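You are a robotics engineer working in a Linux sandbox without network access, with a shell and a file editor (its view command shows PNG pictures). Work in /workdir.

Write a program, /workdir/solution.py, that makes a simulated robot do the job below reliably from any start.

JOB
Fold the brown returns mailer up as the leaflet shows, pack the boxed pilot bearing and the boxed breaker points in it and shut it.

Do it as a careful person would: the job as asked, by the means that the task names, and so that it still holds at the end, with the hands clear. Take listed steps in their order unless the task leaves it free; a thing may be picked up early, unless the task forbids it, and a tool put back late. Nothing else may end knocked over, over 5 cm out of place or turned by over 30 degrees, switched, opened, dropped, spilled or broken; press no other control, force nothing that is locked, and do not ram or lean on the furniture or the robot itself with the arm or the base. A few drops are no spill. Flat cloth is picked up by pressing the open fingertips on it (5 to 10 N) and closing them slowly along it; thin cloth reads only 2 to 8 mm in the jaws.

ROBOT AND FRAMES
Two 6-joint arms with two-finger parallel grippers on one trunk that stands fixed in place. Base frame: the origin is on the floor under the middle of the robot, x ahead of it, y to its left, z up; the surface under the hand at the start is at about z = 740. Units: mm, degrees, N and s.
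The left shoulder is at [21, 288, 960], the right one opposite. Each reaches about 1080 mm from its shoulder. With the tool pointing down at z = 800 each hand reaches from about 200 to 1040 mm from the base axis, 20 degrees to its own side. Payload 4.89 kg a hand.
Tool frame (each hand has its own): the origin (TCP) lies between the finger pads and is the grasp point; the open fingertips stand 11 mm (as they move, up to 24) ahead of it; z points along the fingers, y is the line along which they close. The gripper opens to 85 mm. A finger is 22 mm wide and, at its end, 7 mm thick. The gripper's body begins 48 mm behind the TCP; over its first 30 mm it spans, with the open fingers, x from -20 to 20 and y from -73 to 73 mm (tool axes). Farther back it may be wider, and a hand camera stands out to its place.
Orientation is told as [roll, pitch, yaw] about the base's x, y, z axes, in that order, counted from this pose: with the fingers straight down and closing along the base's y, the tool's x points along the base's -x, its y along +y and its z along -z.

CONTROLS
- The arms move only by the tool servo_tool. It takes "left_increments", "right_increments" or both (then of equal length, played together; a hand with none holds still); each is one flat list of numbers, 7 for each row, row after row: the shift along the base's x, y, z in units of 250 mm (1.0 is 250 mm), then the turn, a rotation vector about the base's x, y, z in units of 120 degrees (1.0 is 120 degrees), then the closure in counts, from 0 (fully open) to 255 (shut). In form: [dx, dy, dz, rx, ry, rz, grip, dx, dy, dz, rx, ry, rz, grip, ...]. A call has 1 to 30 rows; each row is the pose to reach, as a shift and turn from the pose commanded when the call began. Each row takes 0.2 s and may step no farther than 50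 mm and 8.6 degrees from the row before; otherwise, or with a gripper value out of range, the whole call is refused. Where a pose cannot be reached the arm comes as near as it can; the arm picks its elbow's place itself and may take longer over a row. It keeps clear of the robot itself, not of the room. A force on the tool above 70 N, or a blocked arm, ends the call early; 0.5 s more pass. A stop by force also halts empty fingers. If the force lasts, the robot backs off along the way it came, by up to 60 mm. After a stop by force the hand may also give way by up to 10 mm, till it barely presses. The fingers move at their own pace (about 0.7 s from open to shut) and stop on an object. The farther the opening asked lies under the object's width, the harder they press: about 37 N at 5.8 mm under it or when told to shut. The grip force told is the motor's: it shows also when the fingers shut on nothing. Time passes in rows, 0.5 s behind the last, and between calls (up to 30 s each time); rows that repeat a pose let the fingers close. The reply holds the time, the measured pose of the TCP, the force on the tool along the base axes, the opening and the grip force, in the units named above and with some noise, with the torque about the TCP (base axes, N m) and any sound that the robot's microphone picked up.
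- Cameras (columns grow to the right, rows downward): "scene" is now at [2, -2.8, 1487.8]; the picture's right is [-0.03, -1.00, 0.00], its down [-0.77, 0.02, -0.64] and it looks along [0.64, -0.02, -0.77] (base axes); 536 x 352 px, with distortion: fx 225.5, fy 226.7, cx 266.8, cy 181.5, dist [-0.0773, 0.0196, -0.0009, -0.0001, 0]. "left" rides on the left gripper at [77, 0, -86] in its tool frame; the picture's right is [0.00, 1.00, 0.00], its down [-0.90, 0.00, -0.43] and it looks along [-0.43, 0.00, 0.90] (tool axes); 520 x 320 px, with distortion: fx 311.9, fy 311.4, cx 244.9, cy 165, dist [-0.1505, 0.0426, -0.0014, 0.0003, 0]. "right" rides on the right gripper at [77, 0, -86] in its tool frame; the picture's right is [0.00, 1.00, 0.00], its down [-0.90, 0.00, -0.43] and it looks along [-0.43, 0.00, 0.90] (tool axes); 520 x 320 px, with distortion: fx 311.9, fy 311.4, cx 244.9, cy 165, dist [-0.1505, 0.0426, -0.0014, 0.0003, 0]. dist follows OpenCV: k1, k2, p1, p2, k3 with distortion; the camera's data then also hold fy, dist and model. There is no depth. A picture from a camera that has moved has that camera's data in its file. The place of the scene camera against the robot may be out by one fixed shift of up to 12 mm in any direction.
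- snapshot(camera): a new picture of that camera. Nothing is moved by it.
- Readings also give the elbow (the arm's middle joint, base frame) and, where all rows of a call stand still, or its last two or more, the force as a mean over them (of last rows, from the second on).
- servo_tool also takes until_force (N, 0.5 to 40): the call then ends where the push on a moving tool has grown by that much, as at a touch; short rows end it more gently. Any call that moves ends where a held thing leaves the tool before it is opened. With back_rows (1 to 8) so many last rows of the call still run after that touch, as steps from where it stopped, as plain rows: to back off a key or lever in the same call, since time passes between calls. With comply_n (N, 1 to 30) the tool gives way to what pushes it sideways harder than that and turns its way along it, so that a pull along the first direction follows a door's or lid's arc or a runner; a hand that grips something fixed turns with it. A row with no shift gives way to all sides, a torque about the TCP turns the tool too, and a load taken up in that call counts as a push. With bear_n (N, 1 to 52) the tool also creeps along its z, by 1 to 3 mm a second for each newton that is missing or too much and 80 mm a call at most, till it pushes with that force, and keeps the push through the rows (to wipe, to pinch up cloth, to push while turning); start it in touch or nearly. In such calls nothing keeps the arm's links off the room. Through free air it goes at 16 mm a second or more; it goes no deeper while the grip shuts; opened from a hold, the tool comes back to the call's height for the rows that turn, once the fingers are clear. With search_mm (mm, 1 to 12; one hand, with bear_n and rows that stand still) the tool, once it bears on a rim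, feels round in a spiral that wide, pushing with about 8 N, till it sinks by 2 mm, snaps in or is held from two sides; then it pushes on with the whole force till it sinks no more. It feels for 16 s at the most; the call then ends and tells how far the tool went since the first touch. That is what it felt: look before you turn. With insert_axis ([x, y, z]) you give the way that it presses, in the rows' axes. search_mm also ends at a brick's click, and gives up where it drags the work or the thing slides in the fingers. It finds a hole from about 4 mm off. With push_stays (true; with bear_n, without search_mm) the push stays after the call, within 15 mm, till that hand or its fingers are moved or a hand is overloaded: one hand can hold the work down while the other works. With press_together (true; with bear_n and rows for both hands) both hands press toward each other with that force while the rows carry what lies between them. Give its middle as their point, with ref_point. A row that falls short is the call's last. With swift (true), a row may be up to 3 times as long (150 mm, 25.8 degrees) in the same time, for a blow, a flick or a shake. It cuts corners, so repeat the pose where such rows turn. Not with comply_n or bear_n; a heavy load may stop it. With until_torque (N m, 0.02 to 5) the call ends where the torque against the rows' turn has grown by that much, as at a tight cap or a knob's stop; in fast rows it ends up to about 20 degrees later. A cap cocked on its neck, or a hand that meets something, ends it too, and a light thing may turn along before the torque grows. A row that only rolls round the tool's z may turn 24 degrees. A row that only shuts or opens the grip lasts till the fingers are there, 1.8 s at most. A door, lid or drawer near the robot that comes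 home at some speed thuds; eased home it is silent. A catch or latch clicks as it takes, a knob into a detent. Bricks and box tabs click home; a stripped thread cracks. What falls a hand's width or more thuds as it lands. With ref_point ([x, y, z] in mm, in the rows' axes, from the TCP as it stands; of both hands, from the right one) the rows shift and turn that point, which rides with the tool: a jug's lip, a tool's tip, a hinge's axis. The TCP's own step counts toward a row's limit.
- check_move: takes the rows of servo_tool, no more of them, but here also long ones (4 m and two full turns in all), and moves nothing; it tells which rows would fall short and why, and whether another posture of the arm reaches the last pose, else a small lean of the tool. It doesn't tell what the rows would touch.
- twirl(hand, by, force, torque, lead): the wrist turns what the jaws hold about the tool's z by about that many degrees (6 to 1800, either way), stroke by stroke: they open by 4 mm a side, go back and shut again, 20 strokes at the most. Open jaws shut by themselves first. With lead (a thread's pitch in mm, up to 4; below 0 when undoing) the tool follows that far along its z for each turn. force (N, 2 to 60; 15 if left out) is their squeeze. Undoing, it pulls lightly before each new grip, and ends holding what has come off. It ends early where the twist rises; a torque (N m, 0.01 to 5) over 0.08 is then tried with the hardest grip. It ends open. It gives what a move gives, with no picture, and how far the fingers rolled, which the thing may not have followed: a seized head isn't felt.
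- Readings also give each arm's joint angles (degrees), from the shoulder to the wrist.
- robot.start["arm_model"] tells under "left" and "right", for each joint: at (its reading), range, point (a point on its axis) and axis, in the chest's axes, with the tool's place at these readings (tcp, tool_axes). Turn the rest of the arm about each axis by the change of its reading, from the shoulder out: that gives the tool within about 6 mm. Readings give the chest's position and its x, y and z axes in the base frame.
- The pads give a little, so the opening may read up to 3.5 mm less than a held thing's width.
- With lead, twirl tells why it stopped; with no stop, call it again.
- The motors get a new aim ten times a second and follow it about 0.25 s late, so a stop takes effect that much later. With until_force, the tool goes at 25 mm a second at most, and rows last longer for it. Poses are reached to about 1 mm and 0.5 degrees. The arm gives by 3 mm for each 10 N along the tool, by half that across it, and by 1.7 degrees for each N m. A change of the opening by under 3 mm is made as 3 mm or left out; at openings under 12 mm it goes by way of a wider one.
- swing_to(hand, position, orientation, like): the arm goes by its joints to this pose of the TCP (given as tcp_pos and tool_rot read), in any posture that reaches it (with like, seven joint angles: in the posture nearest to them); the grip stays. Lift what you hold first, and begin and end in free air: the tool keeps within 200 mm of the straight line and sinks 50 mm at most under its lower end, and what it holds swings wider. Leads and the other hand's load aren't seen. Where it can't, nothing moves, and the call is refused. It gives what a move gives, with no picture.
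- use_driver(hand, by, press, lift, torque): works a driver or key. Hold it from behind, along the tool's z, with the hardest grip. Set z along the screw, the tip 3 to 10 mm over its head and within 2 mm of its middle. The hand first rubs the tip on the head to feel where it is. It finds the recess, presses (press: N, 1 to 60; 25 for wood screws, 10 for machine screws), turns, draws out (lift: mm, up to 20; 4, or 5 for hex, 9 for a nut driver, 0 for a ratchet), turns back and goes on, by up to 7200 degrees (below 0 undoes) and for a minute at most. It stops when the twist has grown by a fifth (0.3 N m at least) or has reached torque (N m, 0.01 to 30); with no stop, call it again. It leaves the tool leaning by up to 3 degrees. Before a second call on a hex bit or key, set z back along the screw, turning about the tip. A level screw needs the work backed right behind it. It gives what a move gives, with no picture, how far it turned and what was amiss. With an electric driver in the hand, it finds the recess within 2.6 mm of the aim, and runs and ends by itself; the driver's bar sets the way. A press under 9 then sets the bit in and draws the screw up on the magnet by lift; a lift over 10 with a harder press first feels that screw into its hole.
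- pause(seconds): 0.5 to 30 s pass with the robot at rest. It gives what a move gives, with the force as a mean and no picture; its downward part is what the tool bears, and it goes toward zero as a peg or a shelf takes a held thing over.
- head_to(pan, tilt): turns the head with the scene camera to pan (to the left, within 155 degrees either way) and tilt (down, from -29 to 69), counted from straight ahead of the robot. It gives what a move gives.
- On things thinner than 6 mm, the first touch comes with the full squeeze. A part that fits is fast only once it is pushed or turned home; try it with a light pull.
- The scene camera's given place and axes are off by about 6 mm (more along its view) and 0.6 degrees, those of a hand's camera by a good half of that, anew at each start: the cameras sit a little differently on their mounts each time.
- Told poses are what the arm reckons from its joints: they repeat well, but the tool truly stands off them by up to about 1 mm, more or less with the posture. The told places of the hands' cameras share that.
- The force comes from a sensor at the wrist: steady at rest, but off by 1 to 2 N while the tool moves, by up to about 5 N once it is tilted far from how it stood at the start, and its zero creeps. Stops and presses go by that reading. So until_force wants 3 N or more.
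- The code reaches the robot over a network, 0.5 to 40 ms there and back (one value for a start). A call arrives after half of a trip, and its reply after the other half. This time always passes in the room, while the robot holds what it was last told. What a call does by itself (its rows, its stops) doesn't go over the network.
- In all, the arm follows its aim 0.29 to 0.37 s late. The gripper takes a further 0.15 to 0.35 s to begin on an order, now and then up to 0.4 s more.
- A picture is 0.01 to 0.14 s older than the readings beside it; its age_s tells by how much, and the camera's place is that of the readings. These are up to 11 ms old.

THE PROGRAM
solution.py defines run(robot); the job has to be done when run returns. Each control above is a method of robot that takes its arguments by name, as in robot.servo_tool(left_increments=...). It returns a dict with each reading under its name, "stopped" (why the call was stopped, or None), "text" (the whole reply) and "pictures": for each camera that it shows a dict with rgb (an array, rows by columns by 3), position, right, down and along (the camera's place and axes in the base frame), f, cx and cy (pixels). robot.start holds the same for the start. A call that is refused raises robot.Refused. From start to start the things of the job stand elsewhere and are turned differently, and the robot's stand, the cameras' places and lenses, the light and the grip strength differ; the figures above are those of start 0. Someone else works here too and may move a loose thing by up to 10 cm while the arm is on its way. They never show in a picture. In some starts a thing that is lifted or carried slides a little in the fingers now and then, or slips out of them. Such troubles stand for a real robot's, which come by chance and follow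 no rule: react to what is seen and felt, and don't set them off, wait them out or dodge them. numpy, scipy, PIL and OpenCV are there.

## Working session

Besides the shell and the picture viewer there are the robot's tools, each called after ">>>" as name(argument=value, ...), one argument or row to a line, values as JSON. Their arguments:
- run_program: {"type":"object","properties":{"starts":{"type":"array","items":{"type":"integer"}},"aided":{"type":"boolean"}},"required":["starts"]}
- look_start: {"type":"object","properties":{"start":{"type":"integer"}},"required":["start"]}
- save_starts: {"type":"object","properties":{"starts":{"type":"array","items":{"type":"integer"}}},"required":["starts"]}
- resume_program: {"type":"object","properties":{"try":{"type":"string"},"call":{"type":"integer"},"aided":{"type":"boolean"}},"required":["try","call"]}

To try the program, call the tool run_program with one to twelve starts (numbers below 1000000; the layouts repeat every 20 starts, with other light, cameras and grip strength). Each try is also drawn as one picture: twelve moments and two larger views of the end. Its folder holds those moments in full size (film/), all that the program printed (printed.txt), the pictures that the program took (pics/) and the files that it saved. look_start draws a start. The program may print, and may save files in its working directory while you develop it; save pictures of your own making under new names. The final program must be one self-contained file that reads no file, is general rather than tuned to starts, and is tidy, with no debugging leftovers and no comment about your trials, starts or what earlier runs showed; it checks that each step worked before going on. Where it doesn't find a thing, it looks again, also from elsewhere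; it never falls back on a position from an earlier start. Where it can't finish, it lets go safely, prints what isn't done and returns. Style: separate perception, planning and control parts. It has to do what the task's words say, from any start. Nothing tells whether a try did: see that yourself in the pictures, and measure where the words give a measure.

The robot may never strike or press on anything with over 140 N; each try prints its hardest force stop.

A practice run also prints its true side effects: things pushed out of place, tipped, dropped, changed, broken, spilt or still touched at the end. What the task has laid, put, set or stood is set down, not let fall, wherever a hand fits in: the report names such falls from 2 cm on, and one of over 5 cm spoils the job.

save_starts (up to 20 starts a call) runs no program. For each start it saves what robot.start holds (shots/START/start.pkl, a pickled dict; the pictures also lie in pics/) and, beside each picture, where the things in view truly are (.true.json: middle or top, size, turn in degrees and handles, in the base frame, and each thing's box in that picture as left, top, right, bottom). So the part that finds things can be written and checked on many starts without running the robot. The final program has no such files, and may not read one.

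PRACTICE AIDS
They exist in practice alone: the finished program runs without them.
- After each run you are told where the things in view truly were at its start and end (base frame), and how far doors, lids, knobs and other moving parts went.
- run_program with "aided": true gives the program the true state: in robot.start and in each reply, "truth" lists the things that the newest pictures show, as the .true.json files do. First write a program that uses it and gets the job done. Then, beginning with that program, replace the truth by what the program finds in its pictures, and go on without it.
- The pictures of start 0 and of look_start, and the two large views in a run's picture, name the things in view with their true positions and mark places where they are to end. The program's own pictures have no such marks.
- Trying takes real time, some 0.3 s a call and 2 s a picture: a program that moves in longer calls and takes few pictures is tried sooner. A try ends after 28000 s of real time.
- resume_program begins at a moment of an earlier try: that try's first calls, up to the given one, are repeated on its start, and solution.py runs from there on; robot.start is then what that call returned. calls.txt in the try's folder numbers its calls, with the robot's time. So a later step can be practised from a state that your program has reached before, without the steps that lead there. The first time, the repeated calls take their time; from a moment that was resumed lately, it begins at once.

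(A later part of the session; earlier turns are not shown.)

>>> run_program(
  starts=[244,245,246,247,248,249,250,251,252,253,254,255],
  aided=false,
)

```text
start 244: the program ran to its end; ended at 499 s after 288 calls; force stops 0; side effects: none; picture: runs/087_start244/film.png
truly, at the start (base frame, mm): brown returns mailer middle [509.0, 32.0, 741.0], turned -74.0 degrees; boxed pilot bearing middle [605.0, 362.0, 749.0], turned 39.0 degrees; brown returns mailer inside top [513.0, 33.0, 743.0], turned -74.0 degrees; boxed breaker points middle [637.0, -256.0, 749.0], turned 147.0 degrees; brown returns mailer right inner wall middle [562.0, -150.0, 741.0], turned to -0.0 degrees (shut 90.0, open 0.0); brown returns mailer right wall top middle [552.0, -117.0, 741.0], turned to -0.0 degrees (shut 90.0, open 0.0); brown returns mailer right outer wall middle [542.0, -83.0, 741.0], turned to -0.0 degrees (shut 90.0, open 0.0); brown returns mailer left inner wall middle [457.0, 213.0, 741.0], turned to -0.0 degrees (shut 90.0, open 0.0); brown returns mailer left wall top middle [466.0, 181.0, 741.0], turned to -0.0 degrees (shut 90.0, open 0.0); brown returns mailer left back ear middle [558.0, 158.0, 741.0], turned to 0.0 degrees (shut 90.0, open 0.0); brown returns mailer left outer wall middle [476.0, 147.0, 741.0], turned to -0.0 degrees (shut 90.0, open 0.0); brown returns mailer right front ear middle [461.0, -94.0, 741.0], turned to -0.0 degrees (shut 90.0, open 0.0); brown returns mailer right back ear middle [617.0, -49.0, 741.0], turned to 0.0 degrees (shut 90.0, open 0.0); brown returns mailer left lid wing middle [639.0, 174.0, 741.0], turned to 0.0 degrees (shut 90.0, open 0.0); brown returns mailer left front ear middle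 [401.0, 113.0, 741.0], turned to -0.0 degrees (shut 90.0, open 0.0); brown returns mailer back wall middle [589.0, 55.0, 741.0], turned to -0.0 degrees (shut 90.0, open 0.0)
truly, at the end (base frame, mm): brown returns mailer left wall top middle [576.0, 86.0, 804.0], turned to 92.3 degrees (shut 90.0, open 0.0); brown returns mailer right wall top middle [571.0, -84.0, 804.0], turned to 90.9 degrees (shut 90.0, open 0.0); brown returns mailer left lid wing middle [577.0, 77.0, 779.0], turned to 90.8 degrees (shut 90.0, open 0.0); brown returns mailer right lid wing middle [573.0, -76.0, 779.0], turned to 89.5 degrees (shut 90.0, open 0.0); brown returns mailer left outer wall middle [576.0, 89.0, 773.0], turned to 89.6 degrees (shut 90.0, open 0.0); brown returns mailer right outer wall middle [571.0, -88.0, 773.0], turned to 89.6 degrees (shut 90.0, open 0.0); brown returns mailer left inner wall middle [576.0, 82.0, 774.0], turned to 87.0 degrees (shut 90.0, open 0.0); brown returns mailer right inner wall middle [571.0, -81.0, 774.0], turned to 88.4 degrees (shut 90.0, open 0.0); brown returns mailer lid middle [574.0, 1.0, 802.0], turned to 91.5 degrees (shut 90.0, open 0.0); brown returns mailer back wall middle [624.0, -1.0, 773.0], turned to 91.1 degrees (shut 90.0, open 0.0); brown returns mailer front wall middle [522.0, 2.0, 773.0], turned to 89.2 degrees (shut 90.0, open 0.0); mailer leaflet middle [970.0, -105.0, 873.0], turned -88.0 degrees
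truly, parts that move: brown returns mailer right inner wall turns from 90 (shut) to 0 (open) degrees: -0 at the start, -0.3 to 109 on the way, 88.4 at the end; brown returns mailer right wall top turns from 90 (shut) to 0 (open) degrees: -0 at the start, -0 to 98.2 on the way, 90.9 at the end; brown returns mailer right outer wall turns from 90 (shut) to 0 (open) degrees: -0 at the start, -0.5 to 90.4 on the way, 89.6 at the end; brown returns mailer left inner wall turns from 90 (shut) to 0 (open) degrees: -0 at the start, -0 to 110.5 on the way, 87 at the end; brown returns mailer left wall top turns from 90 (shut) to 0 (open) degrees: -0 at the start, -0 to 98.6 on the way, 92.3 at the end; brown returns mailer left back ear turns from 90 (shut) to 0 (open) degrees: 0 at the start, -53.3 to 165.1 on the way, 89.4 at the end; brown returns mailer left outer wall turns from 90 (shut) to 0 (open) degrees: -0 at the start, -0 to 90.4 on the way, 89.6 at the end; brown returns mailer right front ear turns from 90 (shut) to 0 (open) degrees: -0 at the start, -0 to 171.6 on the way, 89.4 at the end
The mailer is folded, packed and shut.

start 245: the program ran to its end; ended at 482 s after 284 calls; force stops 0; side effects: none; picture: runs/087_start245/film.png
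truly, at the start (base frame, mm): brown returns mailer middle [611.0, -100.0, 741.0], turned -122.0 degrees; boxed pilot bearing middle [640.0, 268.0, 749.0], turned -99.0 degrees; brown returns mailer inside top [615.0, -102.0, 743.0], turned -122.0 degrees; boxed breaker points middle [733.0, -344.0, 749.0], turned -56.0 degrees; brown returns mailer right lid wing middle [698.0, -272.0, 741.0], turned to 0.0 degrees (shut 90.0, open 0.0); brown returns mailer right back ear middle [624.0, -234.0, 741.0], turned to 0.0 degrees (shut 90.0, open 0.0); brown returns mailer right inner wall middle [512.0, -261.0, 741.0], turned to -0.0 degrees (shut 90.0, open 0.0); brown returns mailer right wall top middle [530.0, -232.0, 741.0], turned to -0.0 degrees (shut 90.0, open 0.0); brown returns mailer right outer wall middle [548.0, -202.0, 741.0], turned to -0.0 degrees (shut 90.0, open 0.0); brown returns mailer left inner wall middle [711.0, 60.0, 741.0], turned to -0.0 degrees (shut 90.0, open 0.0); brown returns mailer left wall top middle [693.0, 32.0, 741.0], turned to -0.0 degrees (shut 90.0, open 0.0); brown returns mailer left front ear middle [599.0, 34.0, 741.0], turned to -0.0 degrees (shut 90.0, open 0.0); brown returns mailer lid middle [751.0, -187.0, 741.0], turned to -0.0 degrees (shut 90.0, open 0.0); brown returns mailer tuck flap middle [817.0, -227.0, 741.0], turned to -0.0 degrees (shut 90.0, open 0.0); brown returns mailer left outer wall middle [675.0, 2.0, 741.0], turned to -0.0 degrees (shut 90.0, open 0.0); brown returns mailer back wall middle [682.0, -144.0, 741.0], turned to -0.0 degrees (shut 90.0, open 0.0)
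truly, at the end (base frame, mm): brown returns mailer left wall top middle [571.0, 90.0, 804.0], turned to 92.7 degrees (shut 90.0, open 0.0); brown returns mailer right wall top middle [572.0, -80.0, 804.0], turned to 92.2 degrees (shut 90.0, open 0.0); brown returns mailer left lid wing middle [573.0, 82.0, 779.0], turned to 90.5 degrees (shut 90.0, open 0.0); brown returns mailer left outer wall middle [571.0, 94.0, 773.0], turned to 89.6 degrees (shut 90.0, open 0.0); brown returns mailer right lid wing middle [574.0, -72.0, 779.0], turned to 90.2 degrees (shut 90.0, open 0.0); brown returns mailer left inner wall middle [571.0, 87.0, 774.0], turned to 86.6 degrees (shut 90.0, open 0.0); brown returns mailer right outer wall middle [572.0, -83.0, 773.0], turned to 89.6 degrees (shut 90.0, open 0.0); brown returns mailer right inner wall middle [572.0, -76.0, 774.0], turned to 87.1 degrees (shut 90.0, open 0.0); brown returns mailer lid middle [572.0, 5.0, 802.0], turned to 91.5 degrees (shut 90.0, open 0.0); brown returns mailer back wall middle [623.0, 5.0, 773.0], turned to 91.1 degrees (shut 90.0, open 0.0); brown returns mailer front wall middle [520.0, 5.0, 773.0], turned to 89.2 degrees (shut 90.0, open 0.0)
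truly, parts that move: brown returns mailer right lid wing turns from 90 (shut) to 0 (open) degrees: 0 at the start, 0 to 168.7 on the way, 90.2 at the end; brown returns mailer right back ear turns from 90 (shut) to 0 (open) degrees: 0 at the start, -57.6 to 163.9 on the way, 89.4 at the end; brown returns mailer right inner wall turns from 90 (shut) to 0 (open) degrees: -0 at the start, -0 to 110.4 on the way, 87.1 at the end; brown returns mailer right wall top turns from 90 (shut) to 0 (open) degrees: -0 at the start, -0 to 98.8 on the way, 92.2 at the end; brown returns mailer right outer wall turns from 90 (shut) to 0 (open) degrees: -0 at the start, -0 to 90.4 on the way, 89.6 at the end; brown returns mailer left inner wall turns from 90 (shut) to 0 (open) degrees: -0 at the start, -0 to 109.6 on the way, 86.6 at the end; brown returns mailer left wall top turns from 90 (shut) to 0 (open) degrees: -0 at the start, -0 to 98.1 on the way, 92.7 at the end; brown returns mailer left front ear turns from 90 (shut) to 0 (open) degrees: -0 at the start, -0 to 172 on the way, 89.4 at the end
The mailer is folded, packed and shut.

start 246: the program ran to its end; ended at 515 s after 314 calls; force stops 0; side effects: none; picture: runs/087_start246/film.png
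truly, at the start (base frame, mm): brown returns mailer middle [539.0, 37.0, 741.0], turned -76.0 degrees; boxed pilot bearing middle [644.0, 334.0, 749.0], turned -14.0 degrees; brown returns mailer inside top [543.0, 38.0, 743.0], turned -76.0 degrees; boxed breaker points middle [631.0, -385.0, 749.0], turned 153.0 degrees; brown returns mailer left inner wall middle [494.0, 221.0, 741.0], turned to -0.0 degrees (shut 90.0, open 0.0); brown returns mailer left lid wing middle [675.0, 174.0, 741.0], turned to 0.0 degrees (shut 90.0, open 0.0); brown returns mailer right inner wall middle [584.0, -146.0, 741.0], turned to -0.0 degrees (shut 90.0, open 0.0); brown returns mailer left back ear middle [593.0, 161.0, 741.0], turned to 0.0 degrees (shut 90.0, open 0.0); brown returns mailer right wall top middle [576.0, -113.0, 741.0], turned to -0.0 degrees (shut 90.0, open 0.0); brown returns mailer left wall top middle [502.0, 188.0, 741.0], turned to -0.0 degrees (shut 90.0, open 0.0); brown returns mailer right front ear middle [486.0, -87.0, 741.0], turned to -0.0 degrees (shut 90.0, open 0.0); brown returns mailer right outer wall middle [568.0, -79.0, 741.0], turned to -0.0 degrees (shut 90.0, open 0.0); brown returns mailer left outer wall middle [511.0, 154.0, 741.0], turned to -0.0 degrees (shut 90.0, open 0.0); brown returns mailer right back ear middle [644.0, -48.0, 741.0], turned to 0.0 degrees (shut 90.0, open 0.0); brown returns mailer lid middle [699.0, 77.0, 741.0], turned to -0.0 degrees (shut 90.0, open 0.0); brown returns mailer back wall middle [620.0, 57.0, 741.0], turned to -0.0 degrees (shut 90.0, open 0.0)
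truly, at the end (base frame, mm): brown returns mailer left wall top middle [576.0, 88.0, 804.0], turned to 92.1 degrees (shut 90.0, open 0.0); brown returns mailer right wall top middle [569.0, -83.0, 804.0], turned to 91.8 degrees (shut 90.0, open 0.0); brown returns mailer left lid wing middle [577.0, 79.0, 779.0], turned to 89.6 degrees (shut 90.0, open 0.0); brown returns mailer right lid wing middle [571.0, -75.0, 779.0], turned to 89.3 degrees (shut 90.0, open 0.0); brown returns mailer left outer wall middle [576.0, 91.0, 773.0], turned to 89.6 degrees (shut 90.0, open 0.0); brown returns mailer right outer wall middle [569.0, -86.0, 773.0], turned to 89.6 degrees (shut 90.0, open 0.0); brown returns mailer left inner wall middle [575.0, 84.0, 774.0], turned to 87.3 degrees (shut 90.0, open 0.0); brown returns mailer right inner wall middle [569.0, -79.0, 774.0], turned to 87.6 degrees (shut 90.0, open 0.0); brown returns mailer lid middle [573.0, 2.0, 802.0], turned to 91.5 degrees (shut 90.0, open 0.0); brown returns mailer back wall middle [623.0, 0.0, 773.0], turned to 91.1 degrees (shut 90.0, open 0.0); brown returns mailer front wall middle [520.0, 4.0, 773.0], turned to 89.3 degrees (shut 90.0, open 0.0); mailer leaflet middle [959.0, 20.0, 873.0], turned -83.0 degrees
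truly, parts that move: brown returns mailer left inner wall turns from 90 (shut) to 0 (open) degrees: -0 at the start, -0.1 to 108.9 on the way, 87.3 at the end; brown returns mailer left lid wing turns from 90 (shut) to 0 (open) degrees: 0 at the start, 0 to 167.6 on the way, 89.6 at the end; brown returns mailer right inner wall turns from 90 (shut) to 0 (open) degrees: -0 at the start, -0.2 to 108.8 on the way, 87.6 at the end; brown returns mailer left back ear turns from 90 (shut) to 0 (open) degrees: 0 at the start, -50.3 to 163.2 on the way, 89.4 at the end; brown returns mailer right wall top turns from 90 (shut) to 0 (open) degrees: -0 at the start, -0 to 98.4 on the way, 91.8 at the end; brown returns mailer left wall top turns from 90 (shut) to 0 (open) degrees: -0 at the start, -0 to 98.2 on the way, 92.1 at the end; brown returns mailer right front ear turns from 90 (shut) to 0 (open) degrees: -0 at the start, -0 to 171.3 on the way, 89.4 at the end; brown returns mailer right outer wall turns from 90 (shut) to 0 (open) degrees: -0 at the start, -0 to 90.4 on the way, 89.6 at the end
Could not pack the boxed breaker points: the part slipped out
The mailer is folded, packed and shut.

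start 247: the program ran to its end; ended at 610 s after 382 calls; force stops 0; side effects: none; picture: runs/087_start247/film.png
truly, at the start (base frame, mm): brown returns mailer middle [607.0, 46.0, 741.0], turned -78.0 degrees; boxed pilot bearing middle [665.0, 317.0, 749.0], turned 128.0 degrees; brown returns mailer inside top [611.0, 47.0, 743.0], turned -78.0 degrees; boxed breaker points middle [635.0, -292.0, 749.0], turned -62.0 degrees; brown returns mailer left inner wall middle [568.0, 231.0, 741.0], turned to -0.0 degrees (shut 90.0, open 0.0); brown returns mailer left wall top middle [575.0, 198.0, 741.0], turned to -0.0 degrees (shut 90.0, open 0.0); brown returns mailer left outer wall middle [582.0, 164.0, 741.0], turned to -0.0 degrees (shut 90.0, open 0.0); brown returns mailer left back ear middle [665.0, 168.0, 741.0], turned to 0.0 degrees (shut 90.0, open 0.0); brown returns mailer left front ear middle [505.0, 135.0, 741.0], turned to -0.0 degrees (shut 90.0, open 0.0); brown returns mailer left lid wing middle [747.0, 178.0, 741.0], turned to 0.0 degrees (shut 90.0, open 0.0); brown returns mailer right inner wall middle [645.0, -138.0, 741.0], turned to -0.0 degrees (shut 90.0, open 0.0); brown returns mailer right wall top middle [638.0, -105.0, 741.0], turned to -0.0 degrees (shut 90.0, open 0.0); brown returns mailer right front ear middle [549.0, -75.0, 741.0], turned to -0.0 degrees (shut 90.0, open 0.0); brown returns mailer right outer wall middle [631.0, -71.0, 741.0], turned to -0.0 degrees (shut 90.0, open 0.0); brown returns mailer back wall middle [688.0, 63.0, 741.0], turned to -0.0 degrees (shut 90.0, open 0.0); brown returns mailer front wall middle [526.0, 30.0, 741.0], turned to 0.0 degrees (shut 90.0, open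 0.0)
truly, at the end (base frame, mm): brown returns mailer left wall top middle [580.0, 85.0, 804.0], turned to 92.4 degrees (shut 90.0, open 0.0); brown returns mailer right wall top middle [569.0, -85.0, 804.0], turned to 91.4 degrees (shut 90.0, open 0.0); brown returns mailer left lid wing middle [581.0, 77.0, 779.0], turned to 90.1 degrees (shut 90.0, open 0.0); brown returns mailer left outer wall middle [580.0, 88.0, 773.0], turned to 89.6 degrees (shut 90.0, open 0.0); brown returns mailer right lid wing middle [571.0, -77.0, 779.0], turned to 90.7 degrees (shut 90.0, open 0.0); brown returns mailer left inner wall middle [579.0, 81.0, 774.0], turned to 87.0 degrees (shut 90.0, open 0.0); brown returns mailer right outer wall middle [569.0, -89.0, 773.0], turned to 89.6 degrees (shut 90.0, open 0.0); brown returns mailer right inner wall middle [569.0, -81.0, 774.0], turned to 87.9 degrees (shut 90.0, open 0.0); brown returns mailer lid middle [575.0, 0.0, 802.0], turned to 91.5 degrees (shut 90.0, open 0.0); brown returns mailer back wall middle [625.0, -3.0, 773.0], turned to 91.1 degrees (shut 90.0, open 0.0); brown returns mailer front wall middle [523.0, 3.0, 773.0], turned to 89.2 degrees (shut 90.0, open 0.0); mailer leaflet middle [1050.0, 16.0, 873.0], turned -105.0 degrees
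truly, parts that move: brown returns mailer left inner wall turns from 90 (shut) to 0 (open) degrees: -0 at the start, -0.1 to 110.2 on the way, 87 at the end; brown returns mailer left wall top turns from 90 (shut) to 0 (open) degrees: -0 at the start, -0 to 99.3 on the way, 92.4 at the end; brown returns mailer left outer wall turns from 90 (shut) to 0 (open) degrees: -0 at the start, -0 to 90.4 on the way, 89.6 at the end; brown returns mailer left back ear turns from 90 (shut) to 0 (open) degrees: 0 at the start, -50.6 to 166.4 on the way, 89.4 at the end; brown returns mailer left front ear turns from 90 (shut) to 0 (open) degrees: -0 at the start, -0 to 167.1 on the way, 89.4 at the end; brown returns mailer left lid wing turns from 90 (shut) to 0 (open) degrees: 0 at the start, 0 to 168.3 on the way, 90.1 at the end; brown returns mailer right inner wall turns from 90 (shut) to 0 (open) degrees: -0 at the start, -0.2 to 109.4 on the way, 87.9 at the end; brown returns mailer right wall top turns from 90 (shut) to 0 (open) degrees: -0 at the start, -0.2 to 98.2 on the way, 91.4 at the end
Could not raise the front wall: the front wall was missed
Could not raise the front wall: the front wall was missed
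Could not raise the front wall: the front wall was missed
The mailer is folded, packed and shut.

start 248: the program ran to its end; ended at 517 s after 302 calls; force stops 0; side effects: none; picture: runs/087_start248/film.png
truly, at the start (base frame, mm): brown returns mailer middle [616.0, -164.0, 741.0], turned -121.0 degrees; boxed pilot bearing middle [681.0, 229.0, 749.0], turned 14.0 degrees; brown returns mailer inside top [619.0, -166.0, 743.0], turned -121.0 degrees; boxed breaker points middle [638.0, -425.0, 749.0], turned 63.0 degrees; brown returns mailer right inner wall middle [520.0, -326.0, 741.0], turned to -0.0 degrees (shut 90.0, open 0.0); brown returns mailer left front ear middle [600.0, -29.0, 741.0], turned to -0.0 degrees (shut 90.0, open 0.0); brown returns mailer right wall top middle [537.0, -297.0, 741.0], turned to -0.0 degrees (shut 90.0, open 0.0); brown returns mailer right back ear middle [631.0, -298.0, 741.0], turned to 0.0 degrees (shut 90.0, open 0.0); brown returns mailer right outer wall middle [555.0, -267.0, 741.0], turned to -0.0 degrees (shut 90.0, open 0.0); brown returns mailer right lid wing middle [706.0, -333.0, 741.0], turned to 0.0 degrees (shut 90.0, open 0.0); brown returns mailer left inner wall middle [712.0, -1.0, 741.0], turned to -0.0 degrees (shut 90.0, open 0.0); brown returns mailer left wall top middle [695.0, -30.0, 741.0], turned to -0.0 degrees (shut 90.0, open 0.0); brown returns mailer left outer wall middle [677.0, -60.0, 741.0], turned to -0.0 degrees (shut 90.0, open 0.0); brown returns mailer front wall middle [545.0, -121.0, 741.0], turned to 0.0 degrees (shut 90.0, open 0.0); brown returns mailer right front ear middle [491.0, -215.0, 741.0], turned to -0.0 degrees (shut 90.0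, open 0.0); brown returns mailer back wall middle [687.0, -206.0, 741.0], turned to -0.0 degrees (shut 90.0, open 0.0)
truly, at the end (base frame, mm): brown returns mailer left wall top middle [571.0, 90.0, 804.0], turned to 92.1 degrees (shut 90.0, open 0.0); brown returns mailer right wall top middle [574.0, -81.0, 804.0], turned to 91.9 degrees (shut 90.0, open 0.0); brown returns mailer left lid wing middle [573.0, 81.0, 779.0], turned to 90.2 degrees (shut 90.0, open 0.0); brown returns mailer right lid wing middle [575.0, -72.0, 779.0], turned to 90.1 degrees (shut 90.0, open 0.0); brown returns mailer left outer wall middle [571.0, 93.0, 773.0], turned to 89.6 degrees (shut 90.0, open 0.0); brown returns mailer right outer wall middle [574.0, -84.0, 773.0], turned to 89.6 degrees (shut 90.0, open 0.0); brown returns mailer left inner wall middle [571.0, 86.0, 774.0], turned to 87.2 degrees (shut 90.0, open 0.0); brown returns mailer right inner wall middle [573.0, -77.0, 774.0], turned to 87.5 degrees (shut 90.0, open 0.0); brown returns mailer lid middle [573.0, 4.0, 802.0], turned to 91.5 degrees (shut 90.0, open 0.0); brown returns mailer back wall middle [623.0, 5.0, 773.0], turned to 91.1 degrees (shut 90.0, open 0.0); brown returns mailer front wall middle [520.0, 4.0, 773.0], turned to 89.2 degrees (shut 90.0, open 0.0); mailer leaflet middle [1016.0, -25.0, 873.0], turned -78.0 degrees
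truly, parts that move: brown returns mailer right inner wall turns from 90 (shut) to 0 (open) degrees: -0 at the start, -0 to 108.8 on the way, 87.5 at the end; brown returns mailer left front ear turns from 90 (shut) to 0 (open) degrees: -0 at the start, -0 to 171.9 on the way, 89.4 at the end; brown returns mailer right wall top turns from 90 (shut) to 0 (open) degrees: -0 at the start, -0 to 98.4 on the way, 91.9 at the end; brown returns mailer right back ear turns from 90 (shut) to 0 (open) degrees: 0 at the start, -53.5 to 164.8 on the way, 89.4 at the end; brown returns mailer right outer wall turns from 90 (shut) to 0 (open) degrees: -0 at the start, -0 to 90.4 on the way, 89.6 at the end; brown returns mailer right lid wing turns from 90 (shut) to 0 (open) degrees: 0 at the start, 0 to 168.4 on the way, 90.1 at the end; brown returns mailer left inner wall turns from 90 (shut) to 0 (open) degrees: -0 at the start, -0.1 to 109.3 on the way, 87.2 at the end; brown returns mailer left wall top turns from 90 (shut) to 0 (open) degrees: -0 at the start, -0 to 98.2 on the way, 92.1 at the end
Could not make room: the part slipped out
The mailer is folded, packed and shut.

start 249: the program ran to its end; ended at 493 s after 304 calls; force stops 0; side effects: none; picture: runs/087_start249/film.png
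truly, at the start (base frame, mm): brown returns mailer middle [626.0, 7.0, 741.0], turned -147.0 degrees; boxed pilot bearing middle [691.0, 300.0, 749.0], turned 33.0 degrees; brown returns mailer inside top [628.0, 4.0, 743.0], turned -147.0 degrees; boxed breaker points middle [707.0, -319.0, 749.0], turned -25.0 degrees; brown returns mailer right back ear middle [580.0, -120.0, 741.0], turned to 0.0 degrees (shut 90.0, open 0.0); brown returns mailer right lid wing middle [631.0, -185.0, 741.0], turned to 0.0 degrees (shut 90.0, open 0.0); brown returns mailer right inner wall middle [467.0, -95.0, 741.0], turned to -0.0 degrees (shut 90.0, open 0.0); brown returns mailer right wall top middle [496.0, -77.0, 741.0], turned to -0.0 degrees (shut 90.0, open 0.0); brown returns mailer right outer wall middle [525.0, -58.0, 741.0], turned to -0.0 degrees (shut 90.0, open 0.0); brown returns mailer left front ear middle [672.0, 134.0, 741.0], turned to -0.0 degrees (shut 90.0, open 0.0); brown returns mailer back wall middle [671.0, -62.0, 741.0], turned to -0.0 degrees (shut 90.0, open 0.0); brown returns mailer lid middle [715.0, -131.0, 741.0], turned to -0.0 degrees (shut 90.0, open 0.0); brown returns mailer right front ear middle [491.0, 17.0, 741.0], turned to -0.0 degrees (shut 90.0, open 0.0); brown returns mailer tuck flap middle [757.0, -196.0, 741.0], turned to -0.0 degrees (shut 90.0, open 0.0); brown returns mailer front wall middle [581.0, 77.0, 741.0], turned to 0.0 degrees (shut 90.0, open 0.0); brown returns mailer left wall top middle [756.0, 92.0, 741.0], turned to -0.0 degrees (shut 90.0, open 0.0)
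truly, at the end (base frame, mm): brown returns mailer left wall top middle [566.0, 93.0, 804.0], turned to 92.2 degrees (shut 90.0, open 0.0); brown returns mailer right wall top middle [572.0, -77.0, 804.0], turned to 91.0 degrees (shut 90.0, open 0.0); brown returns mailer left lid wing middle [568.0, 85.0, 779.0], turned to 90.8 degrees (shut 90.0, open 0.0); brown returns mailer right lid wing middle [573.0, -69.0, 779.0], turned to 89.0 degrees (shut 90.0, open 0.0); brown returns mailer left outer wall middle [566.0, 97.0, 773.0], turned to 89.6 degrees (shut 90.0, open 0.0); brown returns mailer right outer wall middle [572.0, -80.0, 773.0], turned to 89.6 degrees (shut 90.0, open 0.0); brown returns mailer left inner wall middle [566.0, 89.0, 774.0], turned to 87.1 degrees (shut 90.0, open 0.0); brown returns mailer right inner wall middle [572.0, -73.0, 774.0], turned to 88.4 degrees (shut 90.0, open 0.0); brown returns mailer lid middle [569.0, 8.0, 802.0], turned to 91.5 degrees (shut 90.0, open 0.0); brown returns mailer back wall middle [620.0, 10.0, 773.0], turned to 91.1 degrees (shut 90.0, open 0.0); brown returns mailer front wall middle [517.0, 6.0, 773.0], turned to 89.3 degrees (shut 90.0, open 0.0); mailer leaflet middle [1058.0, 149.0, 873.0], turned -85.0 degrees
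truly, parts that move: brown returns mailer right back ear turns from 90 (shut) to 0 (open) degrees: 0 at the start, -55.8 to 163.8 on the way, 89.4 at the end; brown returns mailer right lid wing turns from 90 (shut) to 0 (open) degrees: 0 at the start, 0 to 162.9 on the way, 89 at the end; brown returns mailer right inner wall turns from 90 (shut) to 0 (open) degrees: -0 at the start, -0.1 to 109.6 on the way, 88.4 at the end; brown returns mailer right wall top turns from 90 (shut) to 0 (open) degrees: -0 at the start, -0 to 99.3 on the way, 91 at the end; brown returns mailer right outer wall turns from 90 (shut) to 0 (open) degrees: -0 at the start, -0 to 90.4 on the way, 89.6 at the end; brown returns mailer left front ear turns from 90 (shut) to 0 (open) degrees: -0 at the start, -0 to 172 on the way, 89.5 at the end; brown returns mailer back wall turns from 90 (shut) to 0 (open) degrees: -0 at the start, -0 to 155.4 on the way, 91.1 at the end; brown returns mailer lid turns from 90 (shut) to 0 (open) degrees: -0 at the start, -31.4 to 91.5 on the way, 91.5 at the end
The mailer is folded, packed and shut.

start 250: the program ran to its end; ended at 495 s after 285 calls; force stops 0; side effects: none; picture: runs/087_start250/film.png
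truly, at the start (base frame, mm): brown returns mailer middle [687.0, -89.0, 741.0], turned -141.0 degrees; boxed pilot bearing middle [778.0, 253.0, 749.0], turned 79.0 degrees; brown returns mailer inside top [689.0, -92.0, 743.0], turned -141.0 degrees; boxed breaker points middle [728.0, -390.0, 749.0], turned 15.0 degrees; brown returns mailer left front ear middle [719.0, 42.0, 741.0], turned to -0.0 degrees (shut 90.0, open 0.0); brown returns mailer front wall middle [634.0, -25.0, 741.0], turned to 0.0 degrees (shut 90.0, open 0.0); brown returns mailer right inner wall middle [540.0, -208.0, 741.0], turned to -0.0 degrees (shut 90.0, open 0.0); brown returns mailer right wall top middle [567.0, -187.0, 741.0], turned to -0.0 degrees (shut 90.0, open 0.0); brown returns mailer right back ear middle [655.0, -220.0, 741.0], turned to 0.0 degrees (shut 90.0, open 0.0); brown returns mailer right outer wall middle [594.0, -165.0, 741.0], turned to -0.0 degrees (shut 90.0, open 0.0); brown returns mailer right lid wing middle [713.0, -280.0, 741.0], turned to 0.0 degrees (shut 90.0, open 0.0); brown returns mailer right front ear middle [552.0, -94.0, 741.0], turned to -0.0 degrees (shut 90.0, open 0.0); brown returns mailer left outer wall middle [780.0, -13.0, 741.0], turned to -0.0 degrees (shut 90.0, open 0.0); brown returns mailer left wall top middle [807.0, 9.0, 741.0], turned to -0.0 degrees (shut 90.0, open 0.0); brown returns mailer back wall middle [739.0, -154.0, 741.0], turned to -0.0 degrees (shut 90.0, open 0.0); brown returns mailer left inner wall middle [833.0, 30.0, 741.0], turned to -0.0 degrees (shut 90.0, open 0.0)
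truly, at the end (base frame, mm): brown returns mailer left wall top middle [591.0, 89.0, 804.0], turned to 92.3 degrees (shut 90.0, open 0.0); brown returns mailer right wall top middle [597.0, -81.0, 804.0], turned to 92.4 degrees (shut 90.0, open 0.0); brown returns mailer left lid wing middle [593.0, 81.0, 779.0], turned to 90.9 degrees (shut 90.0, open 0.0); brown returns mailer right lid wing middle [598.0, -73.0, 779.0], turned to 89.1 degrees (shut 90.0, open 0.0); brown returns mailer left outer wall middle [591.0, 93.0, 773.0], turned to 89.6 degrees (shut 90.0, open 0.0); brown returns mailer right outer wall middle [597.0, -84.0, 773.0], turned to 89.6 degrees (shut 90.0, open 0.0); brown returns mailer left inner wall middle [591.0, 86.0, 774.0], turned to 87.0 degrees (shut 90.0, open 0.0); brown returns mailer right inner wall middle [596.0, -77.0, 774.0], turned to 86.9 degrees (shut 90.0, open 0.0); brown returns mailer lid middle [594.0, 4.0, 802.0], turned to 91.5 degrees (shut 90.0, open 0.0); brown returns mailer back wall middle [645.0, 6.0, 773.0], turned to 91.1 degrees (shut 90.0, open 0.0); brown returns mailer front wall middle [542.0, 2.0, 773.0], turned to 89.3 degrees (shut 90.0, open 0.0)
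truly, parts that move: brown returns mailer left front ear turns from 90 (shut) to 0 (open) degrees: -0 at the start, -0 to 172 on the way, 89.4 at the end; brown returns mailer front wall turns from 90 (shut) to 0 (open) degrees: 0 at the start, 0 to 89.9 on the way, 89.3 at the end; brown returns mailer right inner wall turns from 90 (shut) to 0 (open) degrees: -0 at the start, -0.2 to 110.2 on the way, 86.9 at the end; brown returns mailer right wall top turns from 90 (shut) to 0 (open) degrees: -0 at the start, -0 to 98.5 on the way, 92.4 at the end; brown returns mailer right back ear turns from 90 (shut) to 0 (open) degrees: 0 at the start, -62.1 to 164.7 on the way, 89.5 at the end; brown returns mailer right outer wall turns from 90 (shut) to 0 (open) degrees: -0 at the start, -0 to 90.4 on the way, 89.6 at the end; brown returns mailer right lid wing turns from 90 (shut) to 0 (open) degrees: 0 at the start, 0 to 166.2 on the way, 89.1 at the end; brown returns mailer right front ear turns from 90 (shut) to 0 (open) degrees: -0 at the start, -0 to 169.5 on the way, 89.5 at the end
The mailer is folded, packed and shut.

start 251: the program ran to its end; ended at 523 s after 313 calls; force stops 0; side effects: none; picture: runs/087_start251/film.png
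truly, at the start (base frame, mm): brown returns mailer middle [680.0, 132.0, 741.0], turned -51.0 degrees; boxed pilot bearing middle [717.0, 385.0, 749.0], turned 145.0 degrees; brown returns mailer inside top [683.0, 135.0, 743.0], turned -51.0 degrees; boxed breaker points middle [696.0, -237.0, 749.0], turned 108.0 degrees; brown returns mailer left inner wall middle [561.0, 279.0, 741.0], turned to -0.0 degrees (shut 90.0, open 0.0); brown returns mailer left wall top middle [583.0, 253.0, 741.0], turned to -0.0 degrees (shut 90.0, open 0.0); brown returns mailer left back ear middle [676.0, 267.0, 741.0], turned to 0.0 degrees (shut 90.0, open 0.0); brown returns mailer left outer wall middle [605.0, 226.0, 741.0], turned to -0.0 degrees (shut 90.0, open 0.0); brown returns mailer left lid wing middle [745.0, 314.0, 741.0], turned to 0.0 degrees (shut 90.0, open 0.0); brown returns mailer left front ear middle [549.0, 165.0, 741.0], turned to -0.0 degrees (shut 90.0, open 0.0); brown returns mailer right front ear middle [684.0, -2.0, 741.0], turned to -0.0 degrees (shut 90.0, open 0.0); brown returns mailer back wall middle [745.0, 185.0, 741.0], turned to -0.0 degrees (shut 90.0, open 0.0); brown returns mailer front wall middle [616.0, 80.0, 741.0], turned to 0.0 degrees (shut 90.0, open 0.0); brown returns mailer lid middle [808.0, 236.0, 741.0], turned to -0.0 degrees (shut 90.0, open 0.0); brown returns mailer tuck flap middle [868.0, 285.0, 741.0], turned to -0.0 degrees (shut 90.0, open 0.0); brown returns mailer right outer wall middle [756.0, 39.0, 741.0], turned to -0.0 degrees (shut 90.0, open 0.0)
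truly, at the end (base frame, mm): brown returns mailer left wall top middle [571.0, 89.0, 804.0], turned to 92.5 degrees (shut 90.0, open 0.0); brown returns mailer right wall top middle [575.0, -81.0, 804.0], turned to 91.8 degrees (shut 90.0, open 0.0); brown returns mailer left lid wing middle [572.0, 81.0, 779.0], turned to 90.4 degrees (shut 90.0, open 0.0); brown returns mailer right lid wing middle [577.0, -73.0, 779.0], turned to 89.1 degrees (shut 90.0, open 0.0); brown returns mailer left outer wall middle [570.0, 92.0, 773.0], turned to 89.6 degrees (shut 90.0, open 0.0); brown returns mailer right outer wall middle [575.0, -85.0, 773.0], turned to 89.6 degrees (shut 90.0, open 0.0); brown returns mailer left inner wall middle [571.0, 85.0, 774.0], turned to 86.8 degrees (shut 90.0, open 0.0); brown returns mailer right inner wall middle [575.0, -77.0, 774.0], turned to 87.6 degrees (shut 90.0, open 0.0); brown returns mailer lid middle [573.0, 4.0, 802.0], turned to 91.5 degrees (shut 90.0, open 0.0); brown returns mailer back wall middle [624.0, 5.0, 773.0], turned to 91.1 degrees (shut 90.0, open 0.0); brown returns mailer front wall middle [521.0, 3.0, 773.0], turned to 89.2 degrees (shut 90.0, open 0.0); mailer leaflet middle [1051.0, -9.0, 873.0], turned -88.0 degrees
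truly, parts that move: brown returns mailer left inner wall turns from 90 (shut) to 0 (open) degrees: -0 at the start, -0.1 to 109.7 on the way, 86.8 at the end; brown returns mailer left wall top turns from 90 (shut) to 0 (open) degrees: -0 at the start, -0 to 98.1 on the way, 92.5 at the end; brown returns mailer left back ear turns from 90 (shut) to 0 (open) degrees: 0 at the start, -52.6 to 160.6 on the way, 89.4 at the end; brown returns mailer left outer wall turns from 90 (shut) to 0 (open) degrees: -0 at the start, -0 to 90.4 on the way, 89.6 at the end; brown returns mailer left lid wing turns from 90 (shut) to 0 (open) degrees: 0 at the start, 0 to 168.7 on the way, 90.4 at the end; brown returns mailer left front ear turns from 90 (shut) to 0 (open) degrees: -0 at the start, -0 to 171.2 on the way, 89.4 at the end; brown returns mailer right front ear turns from 90 (shut) to 0 (open) degrees: -0 at the start, -0 to 170.3 on the way, 89.4 at the end; brown returns mailer back wall turns from 90 (shut) to 0 (open) degrees: -0 at the start, -0 to 155.6 on the way, 91.1 at the end
The mailer is folded, packed and shut.

start 252: the program ran to its end; ended at 476 s after 287 calls; force stops 0; side effects: none; picture: runs/087_start252/film.png
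truly, at the start (base frame, mm): brown returns mailer middle [690.0, -28.0, 741.0], turned -60.0 degrees; boxed pilot bearing middle [730.0, 228.0, 749.0], turned 158.0 degrees; brown returns mailer inside top [693.0, -26.0, 743.0], turned -60.0 degrees; boxed breaker points middle [724.0, -306.0, 749.0], turned 77.0 degrees; brown returns mailer left inner wall middle [595.0, 135.0, 741.0], turned to -0.0 degrees (shut 90.0, open 0.0); brown returns mailer left wall top middle [612.0, 106.0, 741.0], turned to -0.0 degrees (shut 90.0, open 0.0); brown returns mailer left back ear middle [706.0, 105.0, 741.0], turned to 0.0 degrees (shut 90.0, open 0.0); brown returns mailer left outer wall middle [630.0, 75.0, 741.0], turned to -0.0 degrees (shut 90.0, open 0.0); brown returns mailer left lid wing middle [782.0, 140.0, 741.0], turned to 0.0 degrees (shut 90.0, open 0.0); brown returns mailer right front ear middle [673.0, -162.0, 741.0], turned to -0.0 degrees (shut 90.0, open 0.0); brown returns mailer left front ear middle [565.0, 24.0, 741.0], turned to -0.0 degrees (shut 90.0, open 0.0); brown returns mailer right inner wall middle [784.0, -192.0, 741.0], turned to -0.0 degrees (shut 90.0, open 0.0); brown returns mailer right wall top middle [767.0, -163.0, 741.0], turned to -0.0 degrees (shut 90.0, open 0.0); brown returns mailer right outer wall middle [750.0, -132.0, 741.0], turned to -0.0 degrees (shut 90.0, open 0.0); brown returns mailer back wall middle [762.0, 13.0, 741.0], turned to -0.0 degrees (shut 90.0, open 0.0); brown returns mailer lid middle [832.0, 54.0, 741.0], turned to -0.0 degrees (shut 90.0, open 0.0)
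truly, at the end (base frame, mm): brown returns mailer left wall top middle [576.0, 90.0, 804.0], turned to 92.2 degrees (shut 90.0, open 0.0); brown returns mailer right wall top middle [570.0, -80.0, 804.0], turned to 91.6 degrees (shut 90.0, open 0.0); brown returns mailer left lid wing middle [577.0, 82.0, 779.0], turned to 90.1 degrees (shut 90.0, open 0.0); brown returns mailer right lid wing middle [572.0, -72.0, 779.0], turned to 89.0 degrees (shut 90.0, open 0.0); brown returns mailer left outer wall middle [576.0, 93.0, 773.0], turned to 89.6 degrees (shut 90.0, open 0.0); brown returns mailer right outer wall middle [570.0, -84.0, 773.0], turned to 89.6 degrees (shut 90.0, open 0.0); brown returns mailer left inner wall middle [576.0, 86.0, 774.0], turned to 87.2 degrees (shut 90.0, open 0.0); brown returns mailer right inner wall middle [570.0, -76.0, 774.0], turned to 87.7 degrees (shut 90.0, open 0.0); brown returns mailer lid middle [573.0, 5.0, 802.0], turned to 91.5 degrees (shut 90.0, open 0.0); brown returns mailer back wall middle [624.0, 3.0, 773.0], turned to 91.1 degrees (shut 90.0, open 0.0); brown returns mailer front wall middle [521.0, 7.0, 773.0], turned to 89.2 degrees (shut 90.0, open 0.0); mailer leaflet middle [1070.0, 89.0, 873.0], turned -81.0 degrees
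truly, parts that move: brown returns mailer left inner wall turns from 90 (shut) to 0 (open) degrees: -0 at the start, -0.1 to 109.2 on the way, 87.2 at the end; brown returns mailer left wall top turns from 90 (shut) to 0 (open) degrees: -0 at the start, -0 to 98.2 on the way, 92.2 at the end; brown returns mailer left back ear turns from 90 (shut) to 0 (open) degrees: 0 at the start, -49.4 to 162.8 on the way, 89.4 at the end; brown returns mailer left outer wall turns from 90 (shut) to 0 (open) degrees: -0 at the start, -0.1 to 90.4 on the way, 89.6 at the end; brown returns mailer left lid wing turns from 90 (shut) to 0 (open) degrees: 0 at the start, 0 to 168.8 on the way, 90.1 at the end; brown returns mailer right front ear turns from 90 (shut) to 0 (open) degrees: -0 at the start, -0 to 170.1 on the way, 89.4 at the end; brown returns mailer left front ear turns from 90 (shut) to 0 (open) degrees: -0 at the start, -0 to 168 on the way, 89.4 at the end; brown returns mailer right inner wall turns from 90 (shut) to 0 (open) degrees: -0 at the start, -0.1 to 108.5 on the way, 87.7 at the end
The mailer is folded, packed and shut.

start 253: the program ran to its end; ended at 487 s after 288 calls; force stops 0; side effects: none; picture: runs/087_start253/film.png
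truly, at the start (base frame, mm): brown returns mailer middle [524.0, -52.0, 741.0], turned -113.0 degrees; boxed pilot bearing middle [629.0, 281.0, 749.0], turned 53.0 degrees; brown returns mailer inside top [528.0, -54.0, 743.0], turned -113.0 degrees; boxed breaker points middle [570.0, -309.0, 749.0], turned -2.0 degrees; brown returns mailer left inner wall middle [597.0, 122.0, 741.0], turned to -0.0 degrees (shut 90.0, open 0.0); brown returns mailer right lid wing middle [637.0, -208.0, 741.0], turned to 0.0 degrees (shut 90.0, open 0.0); brown returns mailer right back ear middle [558.0, -183.0, 741.0], turned to 0.0 degrees (shut 90.0, open 0.0); brown returns mailer left wall top middle [584.0, 90.0, 741.0], turned to -0.0 degrees (shut 90.0, open 0.0); brown returns mailer right inner wall middle [451.0, -226.0, 741.0], turned to -0.0 degrees (shut 90.0, open 0.0); brown returns mailer right wall top middle [464.0, -195.0, 741.0], turned to -0.0 degrees (shut 90.0, open 0.0); brown returns mailer right outer wall middle [477.0, -163.0, 741.0], turned to -0.0 degrees (shut 90.0, open 0.0); brown returns mailer left outer wall middle [570.0, 58.0, 741.0], turned to -0.0 degrees (shut 90.0, open 0.0); brown returns mailer left back ear middle [641.0, 15.0, 741.0], turned to 0.0 degrees (shut 90.0, open 0.0); brown returns mailer left front ear middle [490.0, 78.0, 741.0], turned to -0.0 degrees (shut 90.0, open 0.0); brown returns mailer lid middle [676.0, -116.0, 741.0], turned to -0.0 degrees (shut 90.0, open 0.0); brown returns mailer back wall middle [601.0, -85.0, 741.0], turned to -0.0 degrees (shut 90.0, open 0.0)
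truly, at the end (base frame, mm): brown returns mailer right wall top middle [573.0, -81.0, 804.0], turned to 91.8 degrees (shut 90.0, open 0.0); brown returns mailer left wall top middle [574.0, 89.0, 804.0], turned to 91.6 degrees (shut 90.0, open 0.0); brown returns mailer right lid wing middle [574.0, -73.0, 779.0], turned to 89.4 degrees (shut 90.0, open 0.0); brown returns mailer left lid wing middle [575.0, 81.0, 779.0], turned to 90.5 degrees (shut 90.0, open 0.0); brown returns mailer right outer wall middle [573.0, -84.0, 773.0], turned to 89.6 degrees (shut 90.0, open 0.0); brown returns mailer left outer wall middle [574.0, 93.0, 773.0], turned to 89.6 degrees (shut 90.0, open 0.0); brown returns mailer right inner wall middle [573.0, -77.0, 774.0], turned to 87.5 degrees (shut 90.0, open 0.0); brown returns mailer left inner wall middle [574.0, 86.0, 774.0], turned to 87.7 degrees (shut 90.0, open 0.0); brown returns mailer lid middle [573.0, 4.0, 802.0], turned to 91.5 degrees (shut 90.0, open 0.0); brown returns mailer back wall middle [624.0, 4.0, 773.0], turned to 91.1 degrees (shut 90.0, open 0.0); brown returns mailer front wall middle [521.0, 5.0, 773.0], turned to 89.2 degrees (shut 90.0, open 0.0); mailer leaflet middle [966.0, -1.0, 873.0], turned -101.0 degrees
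truly, parts that move: brown returns mailer left inner wall turns from 90 (shut) to 0 (open) degrees: -0 at the start, -0.1 to 109.2 on the way, 87.7 at the end; brown returns mailer right lid wing turns from 90 (shut) to 0 (open) degrees: 0 at the start, 0 to 167.4 on the way, 89.4 at the end; brown returns mailer right back ear turns from 90 (shut) to 0 (open) degrees: 0 at the start, -50.4 to 162.8 on the way, 89.4 at the end; brown returns mailer left wall top turns from 90 (shut) to 0 (open) degrees: -0 at the start, -0 to 98.2 on the way, 91.6 at the end; brown returns mailer right inner wall turns from 90 (shut) to 0 (open) degrees: -0 at the start, -0.2 to 109.1 on the way, 87.5 at the end; brown returns mailer right wall top turns from 90 (shut) to 0 (open) degrees: -0 at the start, -0 to 98.3 on the way, 91.8 at the end; brown returns mailer right outer wall turns from 90 (shut) to 0 (open) degrees: -0 at the start, -0 to 90.4 on the way, 89.6 at the end; brown returns mailer left outer wall turns from 90 (shut) to 0 (open) degrees: -0 at the start, -0 to 90.4 on the way, 89.6 at the end
The mailer is folded, packed and shut.

start 254: the program ran to its end; ended at 489 s after 290 calls; force stops 0; side effects: none; picture: runs/087_start254/film.png
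truly, at the start (base frame, mm): brown returns mailer middle [492.0, 24.0, 741.0], turned -108.0 degrees; boxed pilot bearing middle [566.0, 336.0, 749.0], turned 123.0 degrees; brown returns mailer inside top [496.0, 23.0, 743.0], turned -108.0 degrees; boxed breaker points middle [625.0, -239.0, 749.0], turned -26.0 degrees; brown returns mailer right back ear middle [536.0, -103.0, 741.0], turned to 0.0 degrees (shut 90.0, open 0.0); brown returns mailer right lid wing middle [616.0, -122.0, 741.0], turned to 0.0 degrees (shut 90.0, open 0.0); brown returns mailer right outer wall middle [454.0, -90.0, 741.0], turned to -0.0 degrees (shut 90.0, open 0.0); brown returns mailer right wall top middle [443.0, -123.0, 741.0], turned to -0.0 degrees (shut 90.0, open 0.0); brown returns mailer right inner wall middle [433.0, -155.0, 741.0], turned to -0.0 degrees (shut 90.0, open 0.0); brown returns mailer back wall middle [571.0, -2.0, 741.0], turned to -0.0 degrees (shut 90.0, open 0.0); brown returns mailer lid middle [648.0, -27.0, 741.0], turned to -0.0 degrees (shut 90.0, open 0.0); brown returns mailer right front ear middle [381.0, -52.0, 741.0], turned to -0.0 degrees (shut 90.0, open 0.0); brown returns mailer left inner wall middle [551.0, 204.0, 741.0], turned to -0.0 degrees (shut 90.0, open 0.0); brown returns mailer tuck flap middle [722.0, -51.0, 741.0], turned to -0.0 degrees (shut 90.0, open 0.0); brown returns mailer left wall top middle [540.0, 171.0, 741.0], turned to -0.0 degrees (shut 90.0, open 0.0); brown returns mailer front wall middle [413.0, 50.0, 741.0], turned to 0.0 degrees (shut 90.0, open 0.0)
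truly, at the end (base frame, mm): brown returns mailer right wall top middle [572.0, -81.0, 804.0], turned to 91.5 degrees (shut 90.0, open 0.0); brown returns mailer left wall top middle [574.0, 89.0, 804.0], turned to 91.7 degrees (shut 90.0, open 0.0); brown returns mailer right lid wing middle [574.0, -73.0, 779.0], turned to 89.8 degrees (shut 90.0, open 0.0); brown returns mailer left lid wing middle [575.0, 80.0, 779.0], turned to 91.1 degrees (shut 90.0, open 0.0); brown returns mailer right outer wall middle [572.0, -85.0, 773.0], turned to 89.6 degrees (shut 90.0, open 0.0); brown returns mailer left outer wall middle [574.0, 92.0, 773.0], turned to 89.6 degrees (shut 90.0, open 0.0); brown returns mailer right inner wall middle [572.0, -78.0, 774.0], turned to 87.9 degrees (shut 90.0, open 0.0); brown returns mailer left inner wall middle [574.0, 85.0, 774.0], turned to 87.6 degrees (shut 90.0, open 0.0); brown returns mailer lid middle [573.0, 4.0, 802.0], turned to 91.5 degrees (shut 90.0, open 0.0); brown returns mailer back wall middle [624.0, 3.0, 773.0], turned to 91.1 degrees (shut 90.0, open 0.0); brown returns mailer front wall middle [521.0, 4.0, 773.0], turned to 89.2 degrees (shut 90.0, open 0.0); mailer leaflet middle [963.0, 89.0, 873.0], turned -78.0 degrees
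truly, parts that move: brown returns mailer right back ear turns from 90 (shut) to 0 (open) degrees: 0 at the start, -59.7 to 163.9 on the way, 89.4 at the end; brown returns mailer right lid wing turns from 90 (shut) to 0 (open) degrees: 0 at the start, 0 to 168.5 on the way, 89.8 at the end; brown returns mailer right outer wall turns from 90 (shut) to 0 (open) degrees: -0 at the start, -0.7 to 90.4 on the way, 89.6 at the end; brown returns mailer right wall top turns from 90 (shut) to 0 (open) degrees: -0 at the start, -0 to 98.1 on the way, 91.5 at the end; brown returns mailer right inner wall turns from 90 (shut) to 0 (open) degrees: -0 at the start, -0.3 to 108.9 on the way, 87.9 at the end; brown returns mailer back wall turns from 90 (shut) to 0 (open) degrees: -0 at the start, -0 to 156.7 on the way, 91.1 at the end; brown returns mailer lid turns from 90 (shut) to 0 (open) degrees: -0 at the start, -33.6 to 91.5 on the way, 91.5 at the end; brown returns mailer right front ear turns from 90 (shut) to 0 (open) degrees: -0 at the start, -0 to 169.1 on the way, 89.4 at the end
The mailer is folded, packed and shut.

start 255: the program ran to its end; ended at 455 s after 262 calls; force stops 0; side effects: none; picture: runs/087_start255/film.png
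truly, at the start (base frame, mm): brown returns mailer middle [577.0, -28.0, 741.0], turned -81.0 degrees; boxed pilot bearing middle [700.0, 332.0, 749.0], turned 51.0 degrees; brown returns mailer inside top [581.0, -28.0, 743.0], turned -81.0 degrees; boxed breaker points middle [668.0, -335.0, 749.0], turned 153.0 degrees; brown returns mailer left inner wall middle [546.0, 158.0, 741.0], turned to -0.0 degrees (shut 90.0, open 0.0); brown returns mailer left wall top middle [551.0, 124.0, 741.0], turned to -0.0 degrees (shut 90.0, open 0.0); brown returns mailer left outer wall middle [557.0, 90.0, 741.0], turned to -0.0 degrees (shut 90.0, open 0.0); brown returns mailer left front ear middle [479.0, 64.0, 741.0], turned to -0.0 degrees (shut 90.0, open 0.0); brown returns mailer left back ear middle [640.0, 91.0, 741.0], turned to 0.0 degrees (shut 90.0, open 0.0); brown returns mailer right inner wall middle [608.0, -215.0, 741.0], turned to -0.0 degrees (shut 90.0, open 0.0); brown returns mailer right wall top middle [602.0, -181.0, 741.0], turned to -0.0 degrees (shut 90.0, open 0.0); brown returns mailer right back ear middle [675.0, -121.0, 741.0], turned to 0.0 degrees (shut 90.0, open 0.0); brown returns mailer right outer wall middle [596.0, -147.0, 741.0], turned to -0.0 degrees (shut 90.0, open 0.0); brown returns mailer left lid wing middle [722.0, 97.0, 741.0], turned to 0.0 degrees (shut 90.0, open 0.0); brown returns mailer right lid wing middle [755.0, -100.0, 741.0], turned to 0.0 degrees (shut 90.0, open 0.0); brown returns mailer front wall middle [495.0, -42.0, 741.0], turned to 0.0 degrees (shut 90.0, open 0.0)
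truly, at the end (base frame, mm): brown returns mailer left wall top middle [576.0, 87.0, 804.0], turned to 92.2 degrees (shut 90.0, open 0.0); brown returns mailer right wall top middle [572.0, -84.0, 804.0], turned to 91.6 degrees (shut 90.0, open 0.0); brown returns mailer left lid wing middle [577.0, 78.0, 779.0], turned to 91.1 degrees (shut 90.0, open 0.0); brown returns mailer right lid wing middle [574.0, -76.0, 779.0], turned to 90.2 degrees (shut 90.0, open 0.0); brown returns mailer left outer wall middle [576.0, 90.0, 773.0], turned to 89.6 degrees (shut 90.0, open 0.0); brown returns mailer right outer wall middle [572.0, -87.0, 773.0], turned to 89.6 degrees (shut 90.0, open 0.0); brown returns mailer left inner wall middle [576.0, 83.0, 774.0], turned to 87.1 degrees (shut 90.0, open 0.0); brown returns mailer right inner wall middle [572.0, -80.0, 774.0], turned to 87.8 degrees (shut 90.0, open 0.0); brown returns mailer lid middle [574.0, 1.0, 802.0], turned to 91.5 degrees (shut 90.0, open 0.0); brown returns mailer back wall middle [625.0, 0.0, 773.0], turned to 91.1 degrees (shut 90.0, open 0.0); brown returns mailer front wall middle [522.0, 3.0, 773.0], turned to 89.2 degrees (shut 90.0, open 0.0)
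truly, parts that move: brown returns mailer left inner wall turns from 90 (shut) to 0 (open) degrees: -0 at the start, -0 to 109.5 on the way, 87.1 at the end; brown returns mailer left wall top turns from 90 (shut) to 0 (open) degrees: -0 at the start, -0 to 98.2 on the way, 92.2 at the end; brown returns mailer left outer wall turns from 90 (shut) to 0 (open) degrees: -0 at the start, -0 to 90.4 on the way, 89.6 at the end; brown returns mailer left front ear turns from 90 (shut) to 0 (open) degrees: -0 at the start, -0 to 166.1 on the way, 89.4 at the end; brown returns mailer left back ear turns from 90 (shut) to 0 (open) degrees: 0 at the start, -52 to 165.2 on the way, 89.4 at the end; brown returns mailer right inner wall turns from 90 (shut) to 0 (open) degrees: -0 at the start, -0.2 to 109.3 on the way, 87.8 at the end; brown returns mailer right wall top turns from 90 (shut) to 0 (open) degrees: -0 at the start, -0 to 98.2 on the way, 91.6 at the end; brown returns mailer right back ear turns from 90 (shut) to 0 (open) degrees: 0 at the start, -56.6 to 162.4 on the way, 89.4 at the end
The mailer is folded, packed and shut.
```

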